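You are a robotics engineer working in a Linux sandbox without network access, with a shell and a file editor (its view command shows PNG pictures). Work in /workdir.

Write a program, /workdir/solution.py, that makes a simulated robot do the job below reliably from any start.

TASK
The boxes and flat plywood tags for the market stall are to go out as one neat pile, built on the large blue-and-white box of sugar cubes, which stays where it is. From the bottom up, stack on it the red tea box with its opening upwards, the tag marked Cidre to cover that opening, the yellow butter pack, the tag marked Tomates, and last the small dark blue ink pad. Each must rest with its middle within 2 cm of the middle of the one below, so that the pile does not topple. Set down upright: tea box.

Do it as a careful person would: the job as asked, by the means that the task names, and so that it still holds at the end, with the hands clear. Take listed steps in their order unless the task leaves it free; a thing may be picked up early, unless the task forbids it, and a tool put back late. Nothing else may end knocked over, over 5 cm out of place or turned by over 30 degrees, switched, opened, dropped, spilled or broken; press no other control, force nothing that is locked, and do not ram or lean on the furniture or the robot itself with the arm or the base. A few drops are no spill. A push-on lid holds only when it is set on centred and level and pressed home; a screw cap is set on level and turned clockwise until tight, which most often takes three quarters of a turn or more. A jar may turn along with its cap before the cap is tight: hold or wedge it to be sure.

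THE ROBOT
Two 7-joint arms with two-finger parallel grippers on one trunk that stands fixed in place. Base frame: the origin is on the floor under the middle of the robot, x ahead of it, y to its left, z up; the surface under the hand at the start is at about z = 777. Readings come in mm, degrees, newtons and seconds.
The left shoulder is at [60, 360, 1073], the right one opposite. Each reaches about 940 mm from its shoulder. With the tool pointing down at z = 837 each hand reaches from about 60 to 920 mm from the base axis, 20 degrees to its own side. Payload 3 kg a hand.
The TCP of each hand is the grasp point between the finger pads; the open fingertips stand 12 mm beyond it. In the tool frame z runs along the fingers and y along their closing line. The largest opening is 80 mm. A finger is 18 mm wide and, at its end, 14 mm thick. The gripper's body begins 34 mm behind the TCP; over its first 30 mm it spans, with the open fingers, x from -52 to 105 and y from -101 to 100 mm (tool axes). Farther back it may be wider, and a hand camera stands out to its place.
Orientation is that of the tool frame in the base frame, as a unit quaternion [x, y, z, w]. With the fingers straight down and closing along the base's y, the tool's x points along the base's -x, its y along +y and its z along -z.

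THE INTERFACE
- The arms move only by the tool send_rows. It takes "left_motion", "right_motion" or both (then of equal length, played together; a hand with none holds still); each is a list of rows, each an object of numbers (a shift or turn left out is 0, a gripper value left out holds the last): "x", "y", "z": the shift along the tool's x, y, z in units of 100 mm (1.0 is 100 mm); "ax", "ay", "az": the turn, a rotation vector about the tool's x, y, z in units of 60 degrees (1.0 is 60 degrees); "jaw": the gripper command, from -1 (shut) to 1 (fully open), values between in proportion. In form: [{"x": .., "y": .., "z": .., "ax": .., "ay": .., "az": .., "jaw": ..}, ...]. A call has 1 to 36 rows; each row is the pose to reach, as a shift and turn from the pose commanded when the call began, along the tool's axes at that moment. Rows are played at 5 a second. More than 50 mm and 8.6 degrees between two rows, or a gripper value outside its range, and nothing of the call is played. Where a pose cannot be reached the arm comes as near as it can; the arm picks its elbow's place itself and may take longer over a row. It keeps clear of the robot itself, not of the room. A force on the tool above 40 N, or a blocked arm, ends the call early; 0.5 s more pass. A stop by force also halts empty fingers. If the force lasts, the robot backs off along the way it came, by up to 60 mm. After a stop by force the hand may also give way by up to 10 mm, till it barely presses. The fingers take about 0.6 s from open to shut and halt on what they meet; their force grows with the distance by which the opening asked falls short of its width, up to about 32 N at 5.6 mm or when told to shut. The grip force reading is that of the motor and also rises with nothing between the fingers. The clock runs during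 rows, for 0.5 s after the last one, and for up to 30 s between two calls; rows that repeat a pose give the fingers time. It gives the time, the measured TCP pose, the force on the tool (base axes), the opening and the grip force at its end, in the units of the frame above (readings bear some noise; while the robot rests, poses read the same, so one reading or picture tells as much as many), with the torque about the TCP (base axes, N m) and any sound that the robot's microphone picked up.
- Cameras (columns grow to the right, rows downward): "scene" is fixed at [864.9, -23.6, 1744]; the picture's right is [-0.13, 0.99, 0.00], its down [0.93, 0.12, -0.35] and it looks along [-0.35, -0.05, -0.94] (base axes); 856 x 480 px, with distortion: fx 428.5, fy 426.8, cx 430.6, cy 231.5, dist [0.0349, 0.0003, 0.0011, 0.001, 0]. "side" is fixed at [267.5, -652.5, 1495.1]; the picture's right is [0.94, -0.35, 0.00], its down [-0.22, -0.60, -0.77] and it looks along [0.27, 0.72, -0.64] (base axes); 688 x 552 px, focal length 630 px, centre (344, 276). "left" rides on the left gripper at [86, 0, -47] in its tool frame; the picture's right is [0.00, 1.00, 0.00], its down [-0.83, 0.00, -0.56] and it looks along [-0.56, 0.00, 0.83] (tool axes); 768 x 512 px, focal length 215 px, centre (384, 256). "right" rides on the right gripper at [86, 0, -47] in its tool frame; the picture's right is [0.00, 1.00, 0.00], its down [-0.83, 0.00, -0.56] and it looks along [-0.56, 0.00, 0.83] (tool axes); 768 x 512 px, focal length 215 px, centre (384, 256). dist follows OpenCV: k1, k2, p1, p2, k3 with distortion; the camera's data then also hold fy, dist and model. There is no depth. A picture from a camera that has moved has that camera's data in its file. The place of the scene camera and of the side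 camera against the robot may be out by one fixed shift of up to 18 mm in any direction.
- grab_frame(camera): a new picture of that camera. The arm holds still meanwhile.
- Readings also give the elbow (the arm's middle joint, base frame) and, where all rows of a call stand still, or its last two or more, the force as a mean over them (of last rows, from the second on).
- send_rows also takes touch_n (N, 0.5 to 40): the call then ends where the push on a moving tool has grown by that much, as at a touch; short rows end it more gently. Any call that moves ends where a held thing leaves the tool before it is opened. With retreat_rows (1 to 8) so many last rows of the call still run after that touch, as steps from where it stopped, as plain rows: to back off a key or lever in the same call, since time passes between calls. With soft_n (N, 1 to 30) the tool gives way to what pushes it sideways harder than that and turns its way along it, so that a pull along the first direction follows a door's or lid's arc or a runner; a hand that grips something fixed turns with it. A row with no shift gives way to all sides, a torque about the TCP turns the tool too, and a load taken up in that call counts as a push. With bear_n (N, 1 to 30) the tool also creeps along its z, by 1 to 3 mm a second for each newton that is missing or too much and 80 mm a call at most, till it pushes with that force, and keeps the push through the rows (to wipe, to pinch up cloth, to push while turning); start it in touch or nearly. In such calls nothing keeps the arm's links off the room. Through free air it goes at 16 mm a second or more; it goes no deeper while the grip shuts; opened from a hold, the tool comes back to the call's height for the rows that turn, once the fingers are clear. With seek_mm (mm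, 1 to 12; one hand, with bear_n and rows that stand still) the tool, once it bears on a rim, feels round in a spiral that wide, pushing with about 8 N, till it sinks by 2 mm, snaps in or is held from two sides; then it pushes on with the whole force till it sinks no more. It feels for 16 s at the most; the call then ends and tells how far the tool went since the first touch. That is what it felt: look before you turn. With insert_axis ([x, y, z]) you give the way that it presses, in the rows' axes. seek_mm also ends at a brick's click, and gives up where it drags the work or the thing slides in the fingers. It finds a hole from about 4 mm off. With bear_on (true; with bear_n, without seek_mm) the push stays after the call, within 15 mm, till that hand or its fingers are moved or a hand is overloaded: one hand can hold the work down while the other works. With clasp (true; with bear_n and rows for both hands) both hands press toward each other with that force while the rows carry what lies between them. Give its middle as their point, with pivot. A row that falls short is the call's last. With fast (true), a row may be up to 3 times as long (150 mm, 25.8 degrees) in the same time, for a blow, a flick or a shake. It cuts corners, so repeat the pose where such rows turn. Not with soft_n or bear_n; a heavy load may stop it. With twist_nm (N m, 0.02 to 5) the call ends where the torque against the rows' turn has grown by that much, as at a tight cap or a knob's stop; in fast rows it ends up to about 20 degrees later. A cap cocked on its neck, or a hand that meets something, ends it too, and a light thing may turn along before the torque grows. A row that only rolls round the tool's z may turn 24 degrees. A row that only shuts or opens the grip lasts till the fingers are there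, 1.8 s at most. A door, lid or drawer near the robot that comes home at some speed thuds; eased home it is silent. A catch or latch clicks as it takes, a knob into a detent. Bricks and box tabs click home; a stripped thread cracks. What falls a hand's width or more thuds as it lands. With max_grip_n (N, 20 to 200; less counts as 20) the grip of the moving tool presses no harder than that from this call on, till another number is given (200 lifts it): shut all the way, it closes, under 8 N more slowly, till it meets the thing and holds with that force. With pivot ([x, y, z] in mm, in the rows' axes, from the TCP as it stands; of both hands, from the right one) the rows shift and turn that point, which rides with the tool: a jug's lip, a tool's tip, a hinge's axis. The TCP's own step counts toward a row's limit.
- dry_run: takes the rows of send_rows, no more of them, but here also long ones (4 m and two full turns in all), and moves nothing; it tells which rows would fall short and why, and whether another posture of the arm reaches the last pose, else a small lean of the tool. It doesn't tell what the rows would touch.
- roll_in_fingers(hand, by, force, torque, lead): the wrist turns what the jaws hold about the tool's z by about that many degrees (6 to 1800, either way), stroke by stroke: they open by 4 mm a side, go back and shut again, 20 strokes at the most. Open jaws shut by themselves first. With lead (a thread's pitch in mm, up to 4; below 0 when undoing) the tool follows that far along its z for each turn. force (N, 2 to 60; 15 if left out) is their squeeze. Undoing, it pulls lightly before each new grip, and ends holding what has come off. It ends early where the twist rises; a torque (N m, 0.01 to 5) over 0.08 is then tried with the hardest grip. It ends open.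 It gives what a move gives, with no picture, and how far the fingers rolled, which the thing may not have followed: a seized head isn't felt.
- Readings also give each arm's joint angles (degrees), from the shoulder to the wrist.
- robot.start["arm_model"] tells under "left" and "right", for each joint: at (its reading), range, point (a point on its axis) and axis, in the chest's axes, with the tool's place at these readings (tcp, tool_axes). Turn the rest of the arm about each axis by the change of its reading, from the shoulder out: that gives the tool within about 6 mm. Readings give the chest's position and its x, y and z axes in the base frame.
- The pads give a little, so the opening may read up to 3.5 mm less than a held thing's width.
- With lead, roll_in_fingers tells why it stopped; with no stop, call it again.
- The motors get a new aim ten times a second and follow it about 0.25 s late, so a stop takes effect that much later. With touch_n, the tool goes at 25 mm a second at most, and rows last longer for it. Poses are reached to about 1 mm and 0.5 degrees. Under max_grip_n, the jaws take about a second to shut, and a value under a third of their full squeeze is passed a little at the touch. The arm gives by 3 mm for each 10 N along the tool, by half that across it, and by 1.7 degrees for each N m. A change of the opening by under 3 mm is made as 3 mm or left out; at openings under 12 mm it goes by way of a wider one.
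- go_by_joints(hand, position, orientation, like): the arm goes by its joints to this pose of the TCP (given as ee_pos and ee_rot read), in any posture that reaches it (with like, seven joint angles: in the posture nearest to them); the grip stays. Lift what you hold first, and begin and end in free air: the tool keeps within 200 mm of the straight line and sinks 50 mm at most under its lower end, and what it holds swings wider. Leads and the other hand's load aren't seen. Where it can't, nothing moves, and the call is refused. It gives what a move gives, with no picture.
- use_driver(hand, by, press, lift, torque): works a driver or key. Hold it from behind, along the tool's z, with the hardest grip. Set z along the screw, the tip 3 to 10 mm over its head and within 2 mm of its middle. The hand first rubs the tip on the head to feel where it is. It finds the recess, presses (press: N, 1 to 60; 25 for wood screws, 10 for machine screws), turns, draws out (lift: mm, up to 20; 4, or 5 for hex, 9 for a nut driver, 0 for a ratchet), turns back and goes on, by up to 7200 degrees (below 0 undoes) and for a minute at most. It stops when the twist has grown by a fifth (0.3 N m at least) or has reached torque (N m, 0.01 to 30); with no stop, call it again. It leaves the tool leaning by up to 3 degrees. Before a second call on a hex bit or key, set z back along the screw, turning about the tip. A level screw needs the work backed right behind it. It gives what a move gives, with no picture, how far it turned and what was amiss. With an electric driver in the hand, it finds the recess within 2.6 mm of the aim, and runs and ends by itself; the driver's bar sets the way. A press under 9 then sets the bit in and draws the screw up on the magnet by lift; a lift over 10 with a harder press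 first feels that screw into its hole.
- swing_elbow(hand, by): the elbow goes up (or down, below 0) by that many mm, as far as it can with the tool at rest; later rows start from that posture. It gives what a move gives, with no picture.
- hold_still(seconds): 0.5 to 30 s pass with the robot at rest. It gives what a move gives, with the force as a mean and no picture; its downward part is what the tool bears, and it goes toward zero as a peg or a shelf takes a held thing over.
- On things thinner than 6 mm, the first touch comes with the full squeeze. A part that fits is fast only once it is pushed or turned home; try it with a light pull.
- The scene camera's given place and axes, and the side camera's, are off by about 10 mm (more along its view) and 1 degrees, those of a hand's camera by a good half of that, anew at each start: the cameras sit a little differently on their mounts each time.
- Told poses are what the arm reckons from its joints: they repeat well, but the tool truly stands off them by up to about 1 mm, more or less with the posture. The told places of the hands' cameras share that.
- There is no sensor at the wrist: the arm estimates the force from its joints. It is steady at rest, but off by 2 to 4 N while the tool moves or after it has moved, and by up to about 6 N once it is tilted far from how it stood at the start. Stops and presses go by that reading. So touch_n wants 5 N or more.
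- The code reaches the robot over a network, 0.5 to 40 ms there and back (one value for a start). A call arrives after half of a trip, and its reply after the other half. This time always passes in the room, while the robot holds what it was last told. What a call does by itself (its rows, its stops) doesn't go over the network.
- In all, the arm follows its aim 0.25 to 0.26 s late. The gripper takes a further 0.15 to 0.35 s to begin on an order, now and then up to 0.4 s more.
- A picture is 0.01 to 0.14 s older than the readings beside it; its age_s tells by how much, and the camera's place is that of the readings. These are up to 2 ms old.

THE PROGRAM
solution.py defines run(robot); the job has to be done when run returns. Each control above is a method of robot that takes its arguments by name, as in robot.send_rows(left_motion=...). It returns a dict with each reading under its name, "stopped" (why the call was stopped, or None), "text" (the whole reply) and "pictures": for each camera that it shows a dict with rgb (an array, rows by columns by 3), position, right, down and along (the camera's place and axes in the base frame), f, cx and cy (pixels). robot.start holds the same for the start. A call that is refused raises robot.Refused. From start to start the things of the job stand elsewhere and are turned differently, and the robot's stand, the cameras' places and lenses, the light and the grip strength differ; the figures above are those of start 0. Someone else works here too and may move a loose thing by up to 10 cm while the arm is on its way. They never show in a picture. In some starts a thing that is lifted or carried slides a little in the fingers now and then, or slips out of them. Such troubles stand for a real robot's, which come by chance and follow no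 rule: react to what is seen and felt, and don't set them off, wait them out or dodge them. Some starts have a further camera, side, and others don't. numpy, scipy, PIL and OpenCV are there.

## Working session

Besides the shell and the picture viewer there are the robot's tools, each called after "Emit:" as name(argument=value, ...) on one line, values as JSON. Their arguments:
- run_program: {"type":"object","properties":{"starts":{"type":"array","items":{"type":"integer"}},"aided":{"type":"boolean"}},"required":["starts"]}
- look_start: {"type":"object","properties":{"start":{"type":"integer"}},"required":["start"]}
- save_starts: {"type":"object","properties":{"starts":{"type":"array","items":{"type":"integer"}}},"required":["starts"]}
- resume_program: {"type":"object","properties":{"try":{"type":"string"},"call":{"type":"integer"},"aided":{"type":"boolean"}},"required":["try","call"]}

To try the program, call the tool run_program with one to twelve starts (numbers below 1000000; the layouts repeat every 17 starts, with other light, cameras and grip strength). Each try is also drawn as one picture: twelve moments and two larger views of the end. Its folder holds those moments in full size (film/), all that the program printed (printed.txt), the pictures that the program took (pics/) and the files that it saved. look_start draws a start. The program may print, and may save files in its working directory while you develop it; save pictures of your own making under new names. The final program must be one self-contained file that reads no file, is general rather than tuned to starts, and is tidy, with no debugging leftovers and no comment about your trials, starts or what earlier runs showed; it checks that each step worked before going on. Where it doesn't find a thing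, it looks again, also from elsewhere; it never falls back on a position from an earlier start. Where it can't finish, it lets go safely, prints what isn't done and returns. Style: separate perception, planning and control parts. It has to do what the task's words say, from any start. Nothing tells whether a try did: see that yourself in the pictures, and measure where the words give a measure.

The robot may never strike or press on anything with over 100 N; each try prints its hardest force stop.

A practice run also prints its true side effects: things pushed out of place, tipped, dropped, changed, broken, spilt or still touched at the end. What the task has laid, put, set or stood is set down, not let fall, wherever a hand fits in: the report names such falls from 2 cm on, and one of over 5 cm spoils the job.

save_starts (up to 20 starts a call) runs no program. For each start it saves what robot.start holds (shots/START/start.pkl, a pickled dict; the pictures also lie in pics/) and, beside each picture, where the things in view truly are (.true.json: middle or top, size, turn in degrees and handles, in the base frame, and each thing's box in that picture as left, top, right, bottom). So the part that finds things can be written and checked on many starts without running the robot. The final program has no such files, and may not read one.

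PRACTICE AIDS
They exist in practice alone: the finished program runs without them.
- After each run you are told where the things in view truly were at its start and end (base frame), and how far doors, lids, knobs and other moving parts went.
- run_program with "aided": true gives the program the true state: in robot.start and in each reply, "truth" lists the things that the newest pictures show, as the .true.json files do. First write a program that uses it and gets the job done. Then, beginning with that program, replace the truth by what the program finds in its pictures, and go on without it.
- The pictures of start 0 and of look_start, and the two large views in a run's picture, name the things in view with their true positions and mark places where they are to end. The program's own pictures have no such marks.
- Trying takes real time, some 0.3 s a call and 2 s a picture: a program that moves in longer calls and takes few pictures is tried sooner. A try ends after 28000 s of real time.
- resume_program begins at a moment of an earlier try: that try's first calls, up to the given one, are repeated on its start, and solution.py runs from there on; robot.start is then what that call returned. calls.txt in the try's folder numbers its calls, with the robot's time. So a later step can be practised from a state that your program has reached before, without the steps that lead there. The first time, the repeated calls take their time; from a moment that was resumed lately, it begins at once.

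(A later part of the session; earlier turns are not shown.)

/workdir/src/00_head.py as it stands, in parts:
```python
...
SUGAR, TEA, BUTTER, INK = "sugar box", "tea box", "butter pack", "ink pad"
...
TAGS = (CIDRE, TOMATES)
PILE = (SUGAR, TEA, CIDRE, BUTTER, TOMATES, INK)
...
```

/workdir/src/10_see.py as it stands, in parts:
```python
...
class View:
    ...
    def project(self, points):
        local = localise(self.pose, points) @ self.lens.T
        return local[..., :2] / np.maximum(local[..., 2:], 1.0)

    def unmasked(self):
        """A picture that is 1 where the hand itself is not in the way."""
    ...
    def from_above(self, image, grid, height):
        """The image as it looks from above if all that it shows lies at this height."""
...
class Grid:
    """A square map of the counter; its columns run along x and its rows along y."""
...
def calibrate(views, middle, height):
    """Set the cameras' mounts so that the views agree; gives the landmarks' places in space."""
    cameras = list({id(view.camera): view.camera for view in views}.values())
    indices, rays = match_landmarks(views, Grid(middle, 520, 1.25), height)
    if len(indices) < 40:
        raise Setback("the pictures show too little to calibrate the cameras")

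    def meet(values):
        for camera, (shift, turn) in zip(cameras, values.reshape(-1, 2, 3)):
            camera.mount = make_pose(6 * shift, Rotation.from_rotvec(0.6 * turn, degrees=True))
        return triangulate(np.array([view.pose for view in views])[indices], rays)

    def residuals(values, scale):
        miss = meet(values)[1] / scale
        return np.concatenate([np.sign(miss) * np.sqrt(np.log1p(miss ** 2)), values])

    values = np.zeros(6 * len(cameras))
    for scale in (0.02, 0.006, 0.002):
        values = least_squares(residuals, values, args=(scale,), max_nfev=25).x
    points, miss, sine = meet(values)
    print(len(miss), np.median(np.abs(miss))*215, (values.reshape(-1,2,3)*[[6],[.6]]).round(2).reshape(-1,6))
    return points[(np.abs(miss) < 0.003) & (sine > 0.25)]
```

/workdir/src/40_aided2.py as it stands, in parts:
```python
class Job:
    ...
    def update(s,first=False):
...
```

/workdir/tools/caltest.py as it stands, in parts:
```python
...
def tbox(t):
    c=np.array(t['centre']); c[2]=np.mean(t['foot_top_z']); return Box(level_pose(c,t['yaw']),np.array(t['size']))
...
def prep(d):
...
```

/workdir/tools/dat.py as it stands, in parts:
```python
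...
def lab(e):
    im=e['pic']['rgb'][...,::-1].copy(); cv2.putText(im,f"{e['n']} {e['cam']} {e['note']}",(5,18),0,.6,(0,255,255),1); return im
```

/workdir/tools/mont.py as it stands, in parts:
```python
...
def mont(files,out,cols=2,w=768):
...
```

```bash
cd /workdir && cat src/30_arm.py src/35_spy.py src/40_aided2.py
```

```text
# ---------------------------------------------------------------------------
# Control
# ---------------------------------------------------------------------------

MAX_ROWS, ROW_TURN = 36, 8.0
GRIP_FORCE = 20


def interpolate(start, waypoints, step):
    """Evenly paced poses along the waypoints, at most step and ROW_TURN apart."""
    poses = [start, *waypoints]
    gaps = np.array([pose_gap(a, b) for a, b in zip(poses, poses[1:])])
    marks = np.concatenate([[0], np.cumsum(np.max(gaps / (step, ROW_TURN), axis=1) + 1e-6)])
    rows = []
    for at in np.interp(np.linspace(0, marks[-1], int(marks[-1]) + 2)[1:], marks, range(len(poses))):
        index = min(int(at), len(poses) - 2)
        change = np.linalg.inv(poses[index]) @ poses[index + 1]
        share = at - index
        rows.append(poses[index] @ make_pose(share * change[:3, 3], Rotation.from_matrix(change[:3, :3]) ** share))
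    return rows


class Arm:
    """Moves one hand and keeps its latest readings."""

    def __init__(self, robot, side):
        self.robot, self.side = robot, side
        model = robot.start["arm_model"][side]
        shoulder = np.add(robot.start["chest position"], model["point"][0])
        self.reach = Reach(side, shoulder, tuple(model["range"][-1]))
        self._read(robot.start)
        self.aim = self.pose

    def _read(self, reply):
        self.pose = make_pose(reply[f"{self.side}_ee_pos"], Rotation.from_quat(reply[f"{self.side}_ee_rot"]))
        self.opening = reply[f"{self.side}_grip_width"]

    def _row(self, pose):
        change = np.linalg.inv(self.aim) @ pose
        turn = Rotation.from_matrix(change[:3, :3]).as_rotvec(degrees=True)
        return dict(zip(("x", "y", "z", "ax", "ay", "az"), map(float, (*change[:3, 3] / 100, *turn / 60))))

    def _play(self, poses, opening=None, **options):
        """Send poses as rows; tells why the arm stopped early, or None."""
        jaw = {} if opening is None else {"jaw": float(2 * opening / FULL_OPENING - 1)}
        while poses:
            batch = list(itertools.takewhile(lambda pose: pose_gap(self.aim, pose)[1] < 170, poses[:MAX_ROWS]))
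            rows = [{**self._row(pose), **jaw} for pose in batch]
            reply = self.robot.send_rows(**{f"{self.side}_motion": rows}, **options)
            self._read(reply)
            distance, angle = pose_gap(self.pose, batch[-1])
            followed = not reply["stopped"] and distance < 1.5 and angle < 1
            self.aim = batch[-1] if followed else self.pose
            if reply["stopped"]:
                return reply["stopped"]
            if distance > 6 or angle > 3:
                raise Setback(f"the {self.side} hand fell short by {distance:.0f} mm")
            poses = poses[len(batch):]
            if poses and not followed:
                poses = [batch[-1], *poses]
        return None

    def can_follow(self, waypoints):
        every = -(-len(waypoints) // MAX_ROWS)
        rows = [self._row(pose) for pose in waypoints[::-1][::every][::-1]]
        try:
            return "fall short" not in self.robot.dry_run(**{f"{self.side}_motion": rows})["text"]
        except self.robot.Refused:
            return False

    def move(self, waypoints, step=40.0, opening=None, **options):
        stop = self._play(interpolate(self.aim, waypoints, step), opening, **options)
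        if stop:
            raise Setback(stop)

    def feel_toward(self, pose, step, force=5):
        """Go toward a pose until something is touched; tells whether it was."""
        stop = self._play(interpolate(self.aim, [pose], step), touch_n=force)
        if stop and "as was asked" not in stop:
            raise Setback(stop)
        return stop is not None

    def skim(self, touched_z):
        """From a touch of the counter, lift the fingertips just clear of it."""
        for _ in range(6):
            error = touched_z + 0.8 - self.pose[2, 3]
            if abs(error) < 0.45:
                return
            self._play([raised(self.aim, np.clip(error, -0.7, 0.7))])

    def rise(self, height, step=20.0):
        self.move([self.reach.within(raised(self.aim, height))], step)

    def set_opening(self, opening):
        self._play([self.aim] * 2, opening, max_grip_n=GRIP_FORCE)


import pickle, time
LOG=[]
class Spy:
    def __init__(s,robot): s._r=robot; s.start=robot.start; s.Refused=robot.Refused; s.n=0; s.last=robot.start; s.truth=robot.start.get('truth')
    def __getattr__(s,k):
        f=getattr(s._r,k)
        def g(**kw):
            o=f(**kw); s.n+=1
            if 'time_s' in o: s.last=o
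            if k=='send_rows':
                side='left' if 'left_motion' in kw else 'right'
                extra={a:b for a,b in o.items() if 'sound' in a or 'heard' in a}
                print(f"  #{s.n} t={o['time_s']} {side} n={len(kw[side+'_motion'])} {o[side+'_ee_pos']} F={o[side+'_wrist_force']} w={o[side+'_grip_width']} g={o[side+'_grip_force']} q={[round(q) for q in o[side+'_joint angles']]}",(o['stopped'] or '')[:130],extra or '')
            if k=='dry_run' and 'every' not in o['text']: print('  dry',o['text'])
            if k=='grab_frame':
                s.truth=o.get('truth')
                c=kw['camera']; p=dict(o['pictures'][c]); p['rgb']=cv2.imencode('.png',p['rgb'])[1]
                LOG.append(dict(n=s.n,cam=c,pic=p,truth=s.truth,note=NOTE[0],read={a:b for a,b in s.last.items() if a not in('pictures','text','truth')}))
            return o
        return g
NOTE=['']

def save_log(robot):
    st=dict(robot.start); st['pictures']={c:{**p,'rgb':cv2.imencode('.png',p['rgb'])[1]} for c,p in st['pictures'].items()}
    pickle.dump(st,open('start.pkl','wb'))
    for i in range(0,len(LOG),20): pickle.dump(LOG[i:i+20],open(f'log{i//20}.pkl','wb'))
    print('\n'*3+' '*2500)

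class Job:
    cur=None; side='left'
    def __init__(s,robot):
        s.robot=robot; s.arms={k:Arm(robot,k) for k in SIDES}; s.reaches=[a.reach for a in s.arms.values()]
        s.cams={k:Camera(np.eye(4),np.ones(3)) for k in SIDES}
        s.things={}; s.other={}; s.update(True); s.z=s.things[SUGAR].bottom; s.outline=None
    def update(s,first=False):
        tags=[t for t in s.robot.truth if 'tag' in t['name']]
        for t in s.robot.truth:
            if 'size' not in t: continue
            c=np.array(t['centre']); c[2]=np.mean(t['foot_top_z'])
            b=Box(level_pose(c,t['yaw']),np.array(t['size'])); n=t['name']
            if 'tag' in n:
                if len(tags)==2: n=TAGS[tags.index(t)]
                elif not all(x in s.things for x in TAGS): continue
                else:
                    still=[x for x in TAGS if np.linalg.norm(s.things[x].centre-c)<4]
                    n=still[0] if still else s.cur if s.cur in TAGS else min(TAGS,key=lambda x:np.linalg.norm(s.things[x].centre-c))
            if n in PILE:
                if n in s.things and n!=s.cur and pose_gap(s.things[n].pose,b.pose)[0]>2: print('  !! MOVED',NOTE[0],n,s.things[n].centre,round(s.things[n].yaw),'->',t['centre'],t['yaw'],t['tilt'])
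                s.things[n]=b
                if n==s.cur:
                    a=s.arms[s.side]; rel=np.linalg.inv(a.pose)@b.pose
                    print('   true',NOTE[0],t['centre'],t['yaw'],'tilt',t['tilt'],'in tool',rel[:3,3].round(1))
            elif any(k in n for k in('peg','stamp','ashtray')): s.other[(n,)+tuple((c[:2]//15).tolist())]=Box(b.pose,b.size+[0,14*('peg' in n),0])
    @property
    def scene(s): return Scene(dict(s.things),np.vstack([np.empty((0,3))]+[b.points for b in s.other.values()]),s.outline,s.z)
    def look(s,arm,note):
        NOTE[0]=f'{s.cur}:{note}'; s.side=arm.side; p=s.robot.grab_frame(camera=arm.side)['pictures'][arm.side]; s.update()
        return View(p,s.cams[arm.side],arm.pose,arm.opening)
    def travel(s,arm,goal,but=None,load=None,step=40,opening=None):
        arm.move(plan_route(arm.reach,arm.aim,goal,s.scene.obstacles(but),s.z+(100 if load is None else 30),load),step,opening)
    def make_room(s,arm,work):
        o=s.arms['left' if arm.side=='right' else 'right']
        p=plan_parking(o.reach,arm.reach,[*work,arm.aim[:3,3]])
        if pose_gap(p,o.aim)[0]>10: s.travel(o,p)
    def survey(s):
        mid=np.mean([b.centre for b in s.things.values()],0); views=[]
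        for arm in s.arms.values():
            r=arm.reach; b=r.bearing(mid); rad=np.clip(np.linalg.norm((mid-r.shoulder)[:2]),450,620)
            c=r.at_bearing(b,rad,s.z)
            s.make_room(arm,[c])
            for ahead,aside,h,yaw,lean in [(-30,0,290,0,0),(0,60,230,-65,0),(50,0,200,0,-22),(0,-60,230,65,0),(0,0,190,0,14)]:
                s.travel(arm,r.within(tool_pose(transform(level_pose(c,b),np.array([ahead,aside,h])),b+yaw,lean),20))
                views.append(s.look(arm,'survey'))
        P=calibrate(views,mid,ROUGH_COUNTER_Z); P=P[abs(P[:,2]-s.z-1)<4]; P=P[cKDTree(P).query(P,2)[0][:,1]<4]
        s.outline=cv2.convexHull(np.float32(np.vstack([P,*[b.centre for b in s.things.values()]])[:,:2]))[:,0]
    def choose(s,moves):
        for m in moves:
            arm=s.arms[m.side]; name=m.name; box=s.things[name]
            print('PLAN',name,'PUSH' if m.pushing else '',m.side,'cost %.1f'%m.cost,'grip',localise(box.pose,m.start[:3,3]).round(),np.round(tool_angles(m.start)),np.round(tool_angles(m.end)),'by',(m.goal-box.pose)[:3,3].round(),m.opening)
            s.make_room(arm,[m.start[:3,3],m.end[:3,3]])
            way=arm.reach.sweep(arm.aim,raised(m.start,HOVER))[::-4][::-1]+[m.start]+arm.reach.sweep(raised(m.start,HOVER),raised(m.end,HOVER))[::-3][::-1]+[m.end]
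            if arm.can_follow(way): return m
    def approach(s,name,m):
        box=s.things[name]; arm=s.arms[m.side]
        s.travel(arm,raised(m.start,HOVER),opening=m.opening)
        if abs(arm.opening-m.opening)>3: arm.set_opening(m.opening)
        s.look(arm,'hover')
        if pose_gap(s.things[name].pose,box.pose)[0]>2: print('  !! TARGET MOVED',name,box.centre,box.yaw,s.things[name].centre,s.things[name].yaw); return None,None
        if arm.feel_toward(raised(m.start,6 if is_thin(box) else 0),5,7): raise Setback('touched early')
        if is_thin(box):
            arm.feel_toward(raised(m.start,-6),1.5); z=arm.pose[2,3]; arm.skim(z+.4*m.pushing); print('   touch at',z-m.start[2,3],'skim',arm.pose[2,3]-z)
        s.look(arm,'down')
        if pose_gap(s.things[name].pose,box.pose)[0]>2: print('  !! TARGET MOVED late',name,box.centre,s.things[name].centre)
        return arm,m
    def do(s,m,stack):
        name=s.cur=m.name; box=s.things[name]
        arm,m=s.approach(name,m)
        if not arm: return False
        if m.pushing:
            print('   push touched',arm.feel_toward(raised(m.end,arm.aim[2,3]-m.end[2,3]),5,8))
            arm.move([shifted(arm.aim,(*(-3*unit((m.end-m.start)[:2,3])),3))])
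            arm.rise(HOVER); s.look(arm,'slid'); print('   PUSHED',(s.things[name].pose-m.goal)[:2,3].round(),s.things[name].yaw-box.yaw); return False
        arm.set_opening(0)
        if not -9<arm.opening-box.size[1]<4: raise Setback('grip')
        arm.rise(30,10); s.look(arm,'lifted')
        load=box.at(np.linalg.inv(arm.pose)@s.things[name].pose)
        place=m.goal@np.linalg.inv(load.pose)
        s.travel(arm,raised(place,30),name,load,25); s.look(arm,'above')
        goal=pose_on(s.things[BELOW[name]],box,0) if stack else m.goal
        place=shifted(arm.aim,goal[:3,3]-s.things[name].centre)
        arm.move([raised(place,arm.aim[2,3]-place[2,3])],10)
        if not arm.feel_toward(raised(place,6),4): arm.feel_toward(raised(place,-5),1.2)
        print('   place touch',arm.pose[2,3]-place[2,3])
        s.look(arm,'set')
        arm.set_opening(m.opening); arm.rise(HOVER); s.look(arm,'released')
        print('   PLACED',name,(s.things[name].pose-goal)[:3,3].round())
        return stack and s.things[name].offset_from(s.things[BELOW[name]])<10
    def run(s):
        s.survey(); names=list(PILE[1:])
        for k in range(16):
            if not names: break
            try:
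                m=s.choose(plan_clearing(s.scene,names,s.reaches)); stack=not m
                m=m or s.choose(plan_transfers(s.scene,names[0],stacking_goals(s.scene,names[0],s.reaches),s.reaches,8))
                if not m: print('NO PLAN',names[0]); return
                if s.do(m,stack): names.pop(0)
            except Setback as e:
                print('SETBACK',s.cur,e)
                arm=s.arms[s.side]; s.look(arm,'setback'); arm.set_opening(FULL_OPENING); arm.rise(70); s.look(arm,'setback2')
def run(robot):
    try: Job(Spy(robot)).run()
    finally: save_log(robot)
```

```bash
cd /workdir && grep -n -E "PLAN|PUSHED|PLACED|MOVED|SETBACK|true ink|thud" runs/008_start46/printed.txt | cut -c1-230 | head -60; cat tools/dat.py tools/caltest.py
```

```text
15:PLAN tag Cidre PUSH right cost 4.8 grip [-66.   0.  12.] [6. 0.] [6. 0.] by [119.  13.   0.] 24
28:   PUSHED [-1.  0.] 0.0
29:PLAN butter pack  left cost 1.8 grip [ 0.  0. 12.] [6. 0.] [6. 0.] by [  0. -50.   0.] 76.0
48:   PLACED butter pack [0. 0. 0.]
49:PLAN ink pad  right cost 2.7 grip [ 7.  0. 11.] [  6. -16.] [  6. -16.] by [ 150. -175.    0.] 74.0
52:   true ink pad:hover [246.0, 299.0, 795.0] 6.0 tilt 0 in tool [-16.1   1.1  74.3]
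54:   true ink pad:down [246.0, 299.0, 795.0] 6.0 tilt 0 in tool [ 3.7 -0.5 13.5]
57:   true ink pad:lifted [245.0, 299.0, 824.0] 6.0 tilt 0 in tool [ 4.3 -0.5 13.6]
59:   true ink pad:above [396.0, 125.0, 825.0] 6.0 tilt 0 in tool [ 3.9 -0.  14. ]
64:   true ink pad:set [397.0, 124.0, 795.0] 6.0 tilt 0 in tool [ 3.7 -0.  13.5]
65:  #67 t=105.1 right n=2 [404.4, 124.8, 806.9] F=[-1.2, -0.8, 1.4] w=73.6 g=0.0 q=[28, 39, 25, 107, -6, 49, 48]  {'heard': 'thud'}
67:   true ink pad:released [415.0, 227.0, 16.0] 66.0 tilt 180 in tool [-266.8   97.2  813.9]
68:   PLACED ink pad [  19.  103. -779.]
69:PLAN tea box  left cost 22.2 grip [ 0.  0. 19.] [6. 0.] [-7.  0.] by [ -37. -452.   54.] 80.0
79:SETBACK tea box stopped in row 8 (left hand): the held thing left the tool; the commanded pose is now the measured one
84:PLAN tea box  left cost 22.2 grip [ 0.  0. 19.] [3. 0.] [-7.  0.] by [ -28. -339.   54.] 80.0
93:SETBACK tea box stopped in row 3 (left hand): the held thing left the tool; the commanded pose is now the measured one
98:PLAN tea box  left cost 22.2 grip [ 0.  0. 19.] [3. 0.] [-7.  0.] by [ -28. -339.   54.] 80.0
116:   PLACED tea box [0. 0. 0.]
117:PLAN tag Cidre  left cost 0.4 grip [ 0.  0. 11.] [6. 0.] [-7.  0.] by [148. 136. 132.] 80.0
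139:   PLACED tag Cidre [-1.  0.  0.]
140:PLAN butter pack  left cost 0.1 grip [0. 0. 0.] [6. 0.] [-7.  0.] by [-38. 187. 135.] 76.0
158:   PLACED butter pack [ 0. -1.  0.]
159:PLAN tag Tomates  left cost 1.7 grip [ 8.  0. 12.] [ 6. -6.] [-7. -6.] by [ 202. -124.  175.] 80.0
171:SETBACK tag Tomates stopped in row 3 (left hand): the held thing left the tool; the commanded pose is now the measured one
176:PLAN tag Tomates  left cost 1.1 grip [ 8. -0. 12.] [9. 0.] [-7.  0.] by [ 181. -118.  175.] 80.0
188:SETBACK tag Tomates stopped in row 13 (left hand): the held thing left the tool; the commanded pose is now the measured one
192:PLAN tag Tomates  left cost 0.4 grip [-8.  0. 12.] [-19.   0.] [-7.  0.] by [139. -82. 156.] 80.0
201:SETBACK tag Tomates grip
204:PLAN tag Tomates  left cost 0.4 grip [-8.  0. 12.] [-19.   0.] [-7.  0.] by [139. -82. 156.] 80.0
212:SETBACK tag Tomates grip
215:PLAN tag Tomates  left cost 0.4 grip [-8.  0. 12.] [-19.   0.] [-7.  0.] by [139. -82. 156.] 80.0
223:SETBACK tag Tomates grip
226:PLAN tag Tomates  left cost 0.4 grip [-8.  0. 12.] [-19.   0.] [-7.  0.] by [139. -82. 156.] 80.0
234:SETBACK tag Tomates grip
237:PLAN tag Tomates  left cost 0.4 grip [-8.  0. 12.] [-19.   0.] [-7.  0.] by [139. -82. 156.] 80.0
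246:SETBACK tag Tomates grip
249:PLAN tag Tomates  left cost 0.4 grip [-8.  0. 12.] [-19.   0.] [-7.  0.] by [139. -82. 156.] 80.0
257:SETBACK tag Tomates grip
import pickle,glob,cv2,numpy as np,re
def dec(p):
    p=dict(p); p['rgb']=cv2.imdecode(p['rgb'],1); return p
def load(d):
    st=pickle.load(open(f'/workdir/data/{d}/start.pkl','rb'))
    st['pictures']={c:dec(p) for c,p in st['pictures'].items()}
    log=[]
    for f in sorted(glob.glob(f'/workdir/data/{d}/log*.pkl'),key=lambda f:int(re.findall(r'log(\d+)',f)[0])):
        log+=pickle.load(open(f,'rb'))
    for e in log: e['pic']=dec(e['pic'])
    return st,log
def lab(e):
    im=e['pic']['rgb'][...,::-1].copy(); cv2.putText(im,f"{e['n']} {e['cam']} {e['note']}",(5,18),0,.6,(0,255,255),1); return im
import sys,time; sys.path.insert(0,'/workdir/tools')
from dat import *; from mont import mont
exec(open('src/00_head.py').read()+open('src/10_see.py').read())
np.set_printoptions(suppress=True,linewidth=160)
def mkview(e,cams):
    r=e['read']; c=e['cam']
    return View(e['pic'],cams[c],make_pose(r[c+'_ee_pos'],Rotation.from_quat(r[c+'_ee_rot'])),r[c+'_grip_width'])
def tbox(t):
    c=np.array(t['centre']); c[2]=np.mean(t['foot_top_z']); return Box(level_pose(c,t['yaw']),np.array(t['size']))
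def draw(im,v,b,col,k=1):
    P=v.project(b.corners)
    for i in range(8):
        for j in(1,2,4):
            if not i&j and abs(P).max()<3000: cv2.line(im,tuple(np.int32(((P[i]+.5)*k-.5)*16)),tuple(np.int32(((P[i|j]+.5)*k-.5)*16)),col,1,cv2.LINE_AA,4)
if __name__=='__main__':
  ims=[]
  for d in sys.argv[1:]:
    st,log=load(d); cams={s:Camera(np.eye(4),np.ones(3)) for s in SIDES}
    S=[e for e in log if 'survey' in e['note']]
    views=[mkview(e,cams) for e in S]
    T=[t for t in st['truth'] if 'size' in t and any(k in t['name'] for k in('tag','box','butter','ink'))]
    mid=np.mean([t['centre'] for t in T],0); z=T[0]['foot_top_z'][0]
    t0=time.time(); P=calibrate(views,mid,777.); print(d,time.time()-t0,len(P),'z hist',np.histogram(P[:,2]-z,np.arange(-5.5,7))[0])
    im=views[0].rgb[...,::-1].copy(); im[views[0].unmasked()==0]//=2
    for p in views[0].project(P[abs(P[:,2]-z)<2.5]): cv2.circle(im,tuple(np.int32(p)),2,(0,255,0),-1)
    ims.append(im)
    e=[e for e in log if e['note']=='tag Tomates:hover'][0]; v=mkview(e,cams); im=v.rgb[...,::-1].copy(); im[v.unmasked()==0]//=2
    for t in e['truth']:
        if 'size' in t: draw(im,v,tbox(t),(0,255,0))
    ims.append(im)
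  mont(ims,'viz/m.png',2,768)
import os
def prep(d):
    st,log=load(d); cams={s:Camera(np.eye(4),np.ones(3)) for s in SIDES}
    log=[e for e in log if e['cam'] in SIDES]
    for e in log: e['v']=mkview(e,cams)
    f=f'/workdir/data/{d}/cal.pkl'
    T=[t for e in log[:10] for t in e['truth'] if 'size' in t and any(k in t['name'] for k in('tag','box','butter','ink'))]
    if not os.path.exists(f):
        P=calibrate([e['v'] for e in log if 'survey' in e['note']],np.mean([t['centre'] for t in T],0),777.)
        pickle.dump(({s:c.mount for s,c in cams.items()},P),open(f,'wb'))
    M,P=pickle.load(open(f,'rb'))
    for s in SIDES: cams[s].mount=M[s]
    return st,log,cams,P
def crop(v,b,extra=(),w=450,h=300,img=None):
    P=v.project(b.corners); c=(P.min(0)+P.max(0))/2; k=min(w/(np.ptp(P[:,0])*1.3),h/(np.ptp(P[:,1])*1.3))
    A=np.array([[k,0,w/2-k*c[0]],[0,k,h/2-k*c[1]]])
    im=cv2.warpAffine(v.rgb[...,::-1].copy() if img is None else img,A,(w,h),flags=cv2.INTER_CUBIC)
    for bb,col in [(b,(0,255,0)),*extra]:
        Q=v.project(bb.corners)@A[:,:2].T+A[:,2]
        for i in range(8):
            for j in(1,2,4):
                if not i&j and abs(Q).max()<3000: cv2.line(im,tuple(np.int32(Q[i]*16)),tuple(np.int32(Q[i|j]*16)),col,1,cv2.LINE_AA,4)
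    return im
```

```bash
cd /workdir && sed -n 56,68p runs/008_start46/printed.txt | cut -c1-250; cat > /tmp/a.py <<'E'
exec(open('/workdir/tools/caltest.py').read().replace("__name__=='__main__'","0"))
st,log,cams,P=prep('008_start46')
ims=[st['pictures']['scene']['rgb'][...,::-1].copy()]
for e in log:
    if e['note'] in('ink pad:above','ink pad:set','ink pad:released'): ims.append(lab(e))
z=788
for k in (0,5):
    v=log[k]['v']; im=lab(log[k])
    Q=P[abs(P[:,2]-z-1)<4]; Q=Q[cKDTree(Q).query(Q,2)[0][:,1]<4]
    for p in v.project(Q): cv2.circle(im,tuple(np.int32(p)),2,(0,255,0),-1)
    cv2.circle(im,tuple(np.int32(v.project(np.array([[397,124,z]]))[0])),5,(0,0,255),-1)
    ims.append(im)
mont(ims,'viz/m.png',2,768)
E
python3 /tmp/a.py
```

```text
  #59 t=96.9 right n=4 [252.9, 300.3, 835.8] F=[-1.4, -2.0, -0.6] w=59.6 g=17.9 q=[49, 49, 27, 86, -6, 56, 67]  
   true ink pad:lifted [245.0, 299.0, 824.0] 6.0 tilt 0 in tool [ 4.3 -0.5 13.6]
  #61 t=99.4 right n=10 [403.7, 125.8, 836.8] F=[-1.3, -0.9, -0.7] w=59.6 g=18.0 q=[27, 36, 27, 107, -4, 52, 48]  
   true ink pad:above [396.0, 125.0, 825.0] 6.0 tilt 0 in tool [ 3.9 -0.  14. ]
  #63 t=100.2 right n=1 [404.3, 124.8, 837.1] F=[-1.7, -1.6, 0.3] w=59.6 g=17.5 q=[27, 36, 27, 108, -4, 52, 48]  
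  #64 t=101.9 right n=6 [404.6, 124.8, 813.2] F=[0.1, -1.5, -0.8] w=59.6 g=18.1 q=[28, 38, 26, 107, -5, 50, 48]  
  #65 t=104.0 right n=10 [404.4, 124.8, 806.9] F=[-1.2, -1.0, 1.7] w=59.6 g=17.8 q=[28, 39, 25, 107, -6, 49, 48] stopped in row 8 (right hand): the force on the tool changed by as much as was asked; the commanded pose now lies on the row's lin 
   place touch -0.3999999999998636
   true ink pad:set [397.0, 124.0, 795.0] 6.0 tilt 0 in tool [ 3.7 -0.  13.5]
  #67 t=105.1 right n=2 [404.4, 124.8, 806.9] F=[-1.2, -0.8, 1.4] w=73.6 g=0.0 q=[28, 39, 25, 107, -6, 49, 48]  {'heard': 'thud'}
  #68 t=107.2 right n=4 [404.0, 125.0, 871.9] F=[-2.2, -1.9, -0.8] w=73.6 g=0.0 q=[26, 32, 28, 108, -3, 55, 47]  
   true ink pad:released [415.0, 227.0, 16.0] 66.0 tilt 180 in tool [-266.8   97.2  813.9]
   PLACED ink pad [  19.  103. -779.]
6506 0.25087880320598954 [[-0.77  3.69 -2.11 -0.58  0.37 -0.29]
 [-0.42 -2.65  5.92 -0.34  0.26 -0.01]]
```

View /workdir/viz/m.png

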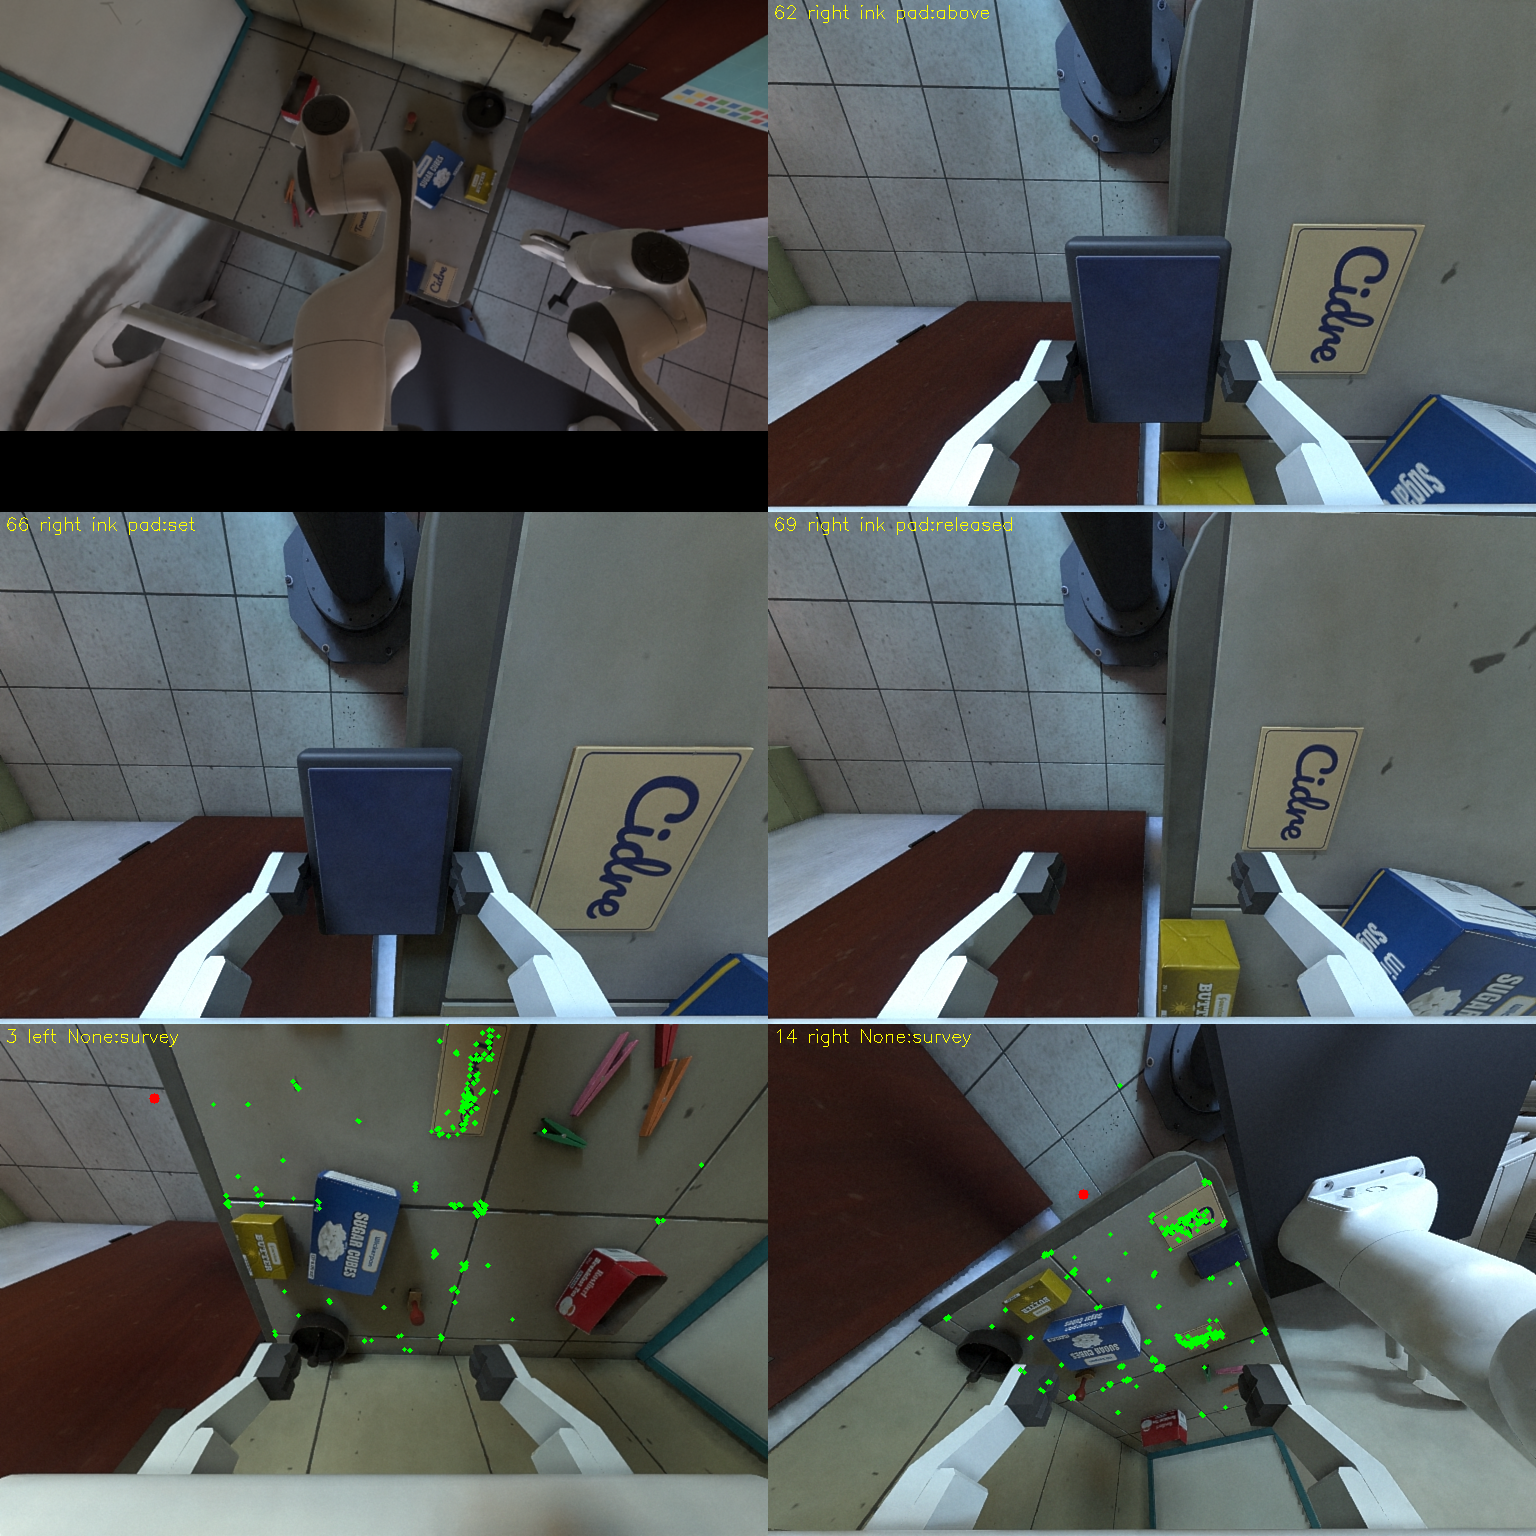

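```bash
cd /workdir && python3 - <<'E'
s=open('src/10_see.py').read()
s=s.replace("""    print(len(miss), np.median(np.abs(miss))*215, (values.reshape(-1,2,3)*[[6],[.6]]).round(2).reshape(-1,6))
    return points[(np.abs(miss) < 0.003) & (sine > 0.25)]
""","""    sound = (np.abs(miss) < 0.003) & (sine > 0.25)
    points, indices = points[sound], indices[sound]
    groups = cKDTree(points).query_ball_point(points, 2.5)
    confirmed = [points[group].mean(axis=0) for group in groups if len(np.unique(indices[group])) >= 4]
    return np.reshape(confirmed, (-1, 3))
""").replace("gives the landmarks' places in space.","gives the landmarks that several views confirm.")
open('src/10_see.py','w').write(s)
E
rm -f data/*/cal.pkl
cat > tools/env.py <<'E'
exec(open('/workdir/tools/caltest.py').read().replace("__name__=='__main__'","0"))
DS=[d for d in sorted(os.listdir('/workdir/data')) if d!='008_start21']
def tthings(truth):
    out={}; tags=[t for t in truth if 'tag' in t['name']]
    for t in truth:
        n=t['name']
        if 'tag' in n and len(tags)==2: n=TAGS[tags.index(t)]
        if n in PILE or 'tag' in n: out[n]=tbox(t)
    return out
def survey_truth(log):
    T={}
    for e in log:
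        if 'survey' in e['note']: T.update({k:v for k,v in tthings(e['truth']).items() if k in PILE})
    return T
E
cat > /tmp/a.py <<'E'
exec(open('/workdir/tools/env.py').read())
ims=[]
for d in DS:
    st,log,cams,P=prep(d); T=survey_truth(log); z=T[SUGAR].bottom
    V=[e['v'] for e in log if 'survey' in e['note']]
    g=Grid(np.mean([b.centre for b in T.values()],0),480,2.5)
    S=np.array([v.from_above(v.rgb,g,z+1) for v in V]).astype(np.float32); M=np.array([v.from_above(v.unmasked(),g,z+1) for v in V])
    S[M==0]=np.nan
    im=np.nan_to_num(np.nanmedian(S,0)); im=np.uint8(np.clip(im*1.6,0,255))[...,::-1].copy()
    Q=P[abs(P[:,2]-z-1)<4]
    H=cv2.convexHull(np.float32(np.vstack([Q,*[b.centre for b in T.values()]])[:,:2]))[:,0]
    cv2.polylines(im,[np.int32((H-g.origin)/g.step)],True,(0,255,0))
    cv2.putText(im,d,(4,14),0,.5,(0,255,255)); ims.append(im); print(d,len(V),len(P),len(Q))
mont(ims[:16],'viz/m.png',4,385)
E
python3 -W ignore /tmp/a.py
```

```text
004_start0 10 2840 879
004_start1 10 1866 1512
004_start16 10 3731 2214
004_start6 10 4185 2071
007_start20 10 4859 2140
007_start22 10 4221 2246
007_start23 10 4084 2051
007_start29 10 2552 1263
008_start24 10 3779 1688
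008_start25 10 5059 2791
008_start26 10 3180 1926
008_start27 10 1968 869
008_start28 10 4133 1880
008_start30 10 1990 1338
008_start37 10 4626 2411
008_start39 10 3981 2034
008_start46 10 2940 1265Traceback (most recent call last):
  File "/tmp/a.py", line 4, in <module>
    st,log,cams,P=prep(d); T=survey_truth(log); z=T[SUGAR].bottom
                  ~~~~^^^
  File "<string>", line 34, in prep
  File "/workdir/tools/dat.py", line 5, in load
    st=pickle.load(open(f'/workdir/data/{d}/start.pkl','rb'))
                   ~~~~^^^^^^^^^^^^^^^^^^^^^^^^^^^^^^^^^^^^^
NotADirectoryError: [Errno 20] Not a directory: '/workdir/data/hand.pkl/start.pkl'
```

View /workdir/viz/m.png

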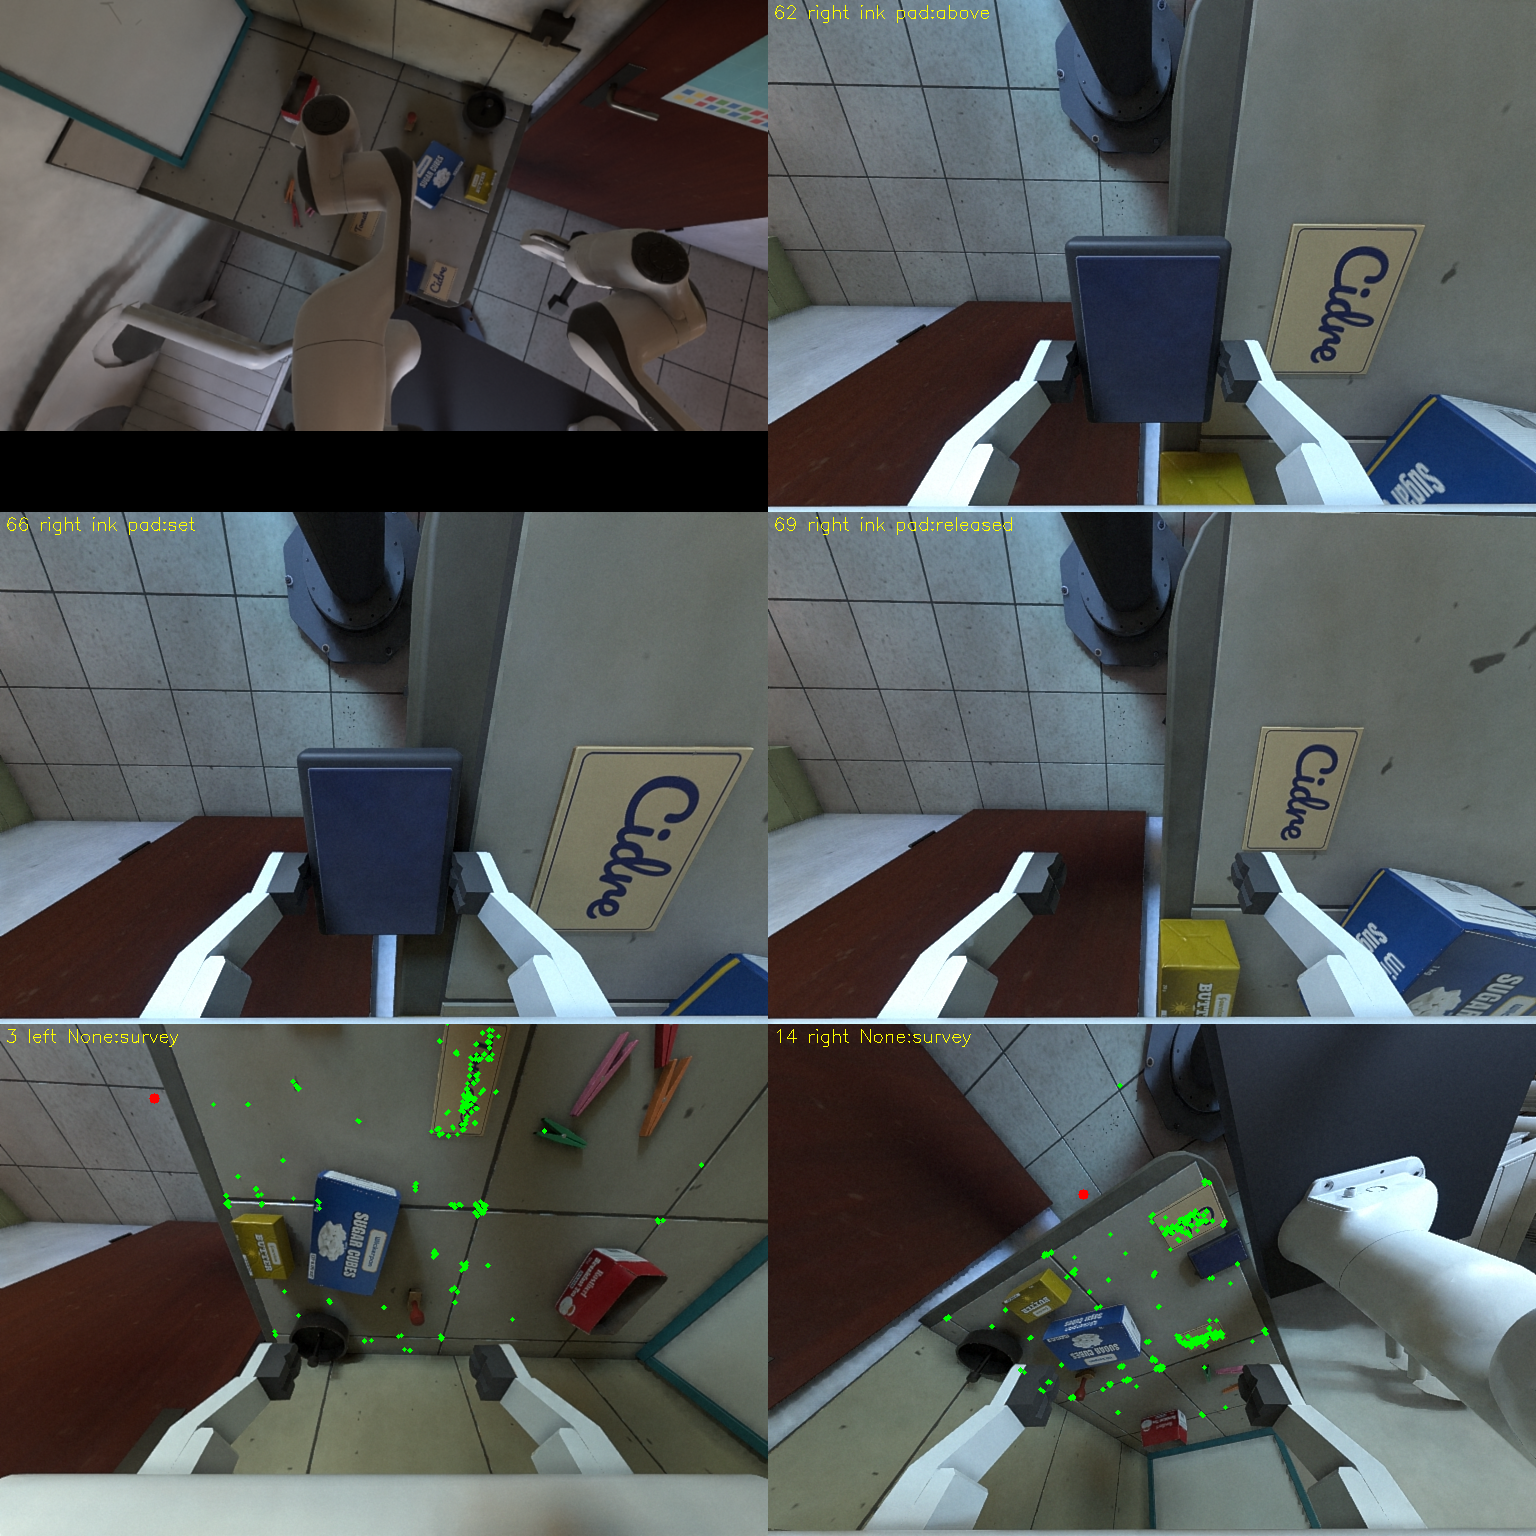

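```bash
cd /workdir && sed -i "s/if d!='008_start21'\]/if d!='008_start21' and 'start' in d]/" tools/env.py && rm viz/m.png && python3 -W ignore /tmp/a.py >/dev/null
```

```text
(no output)
```

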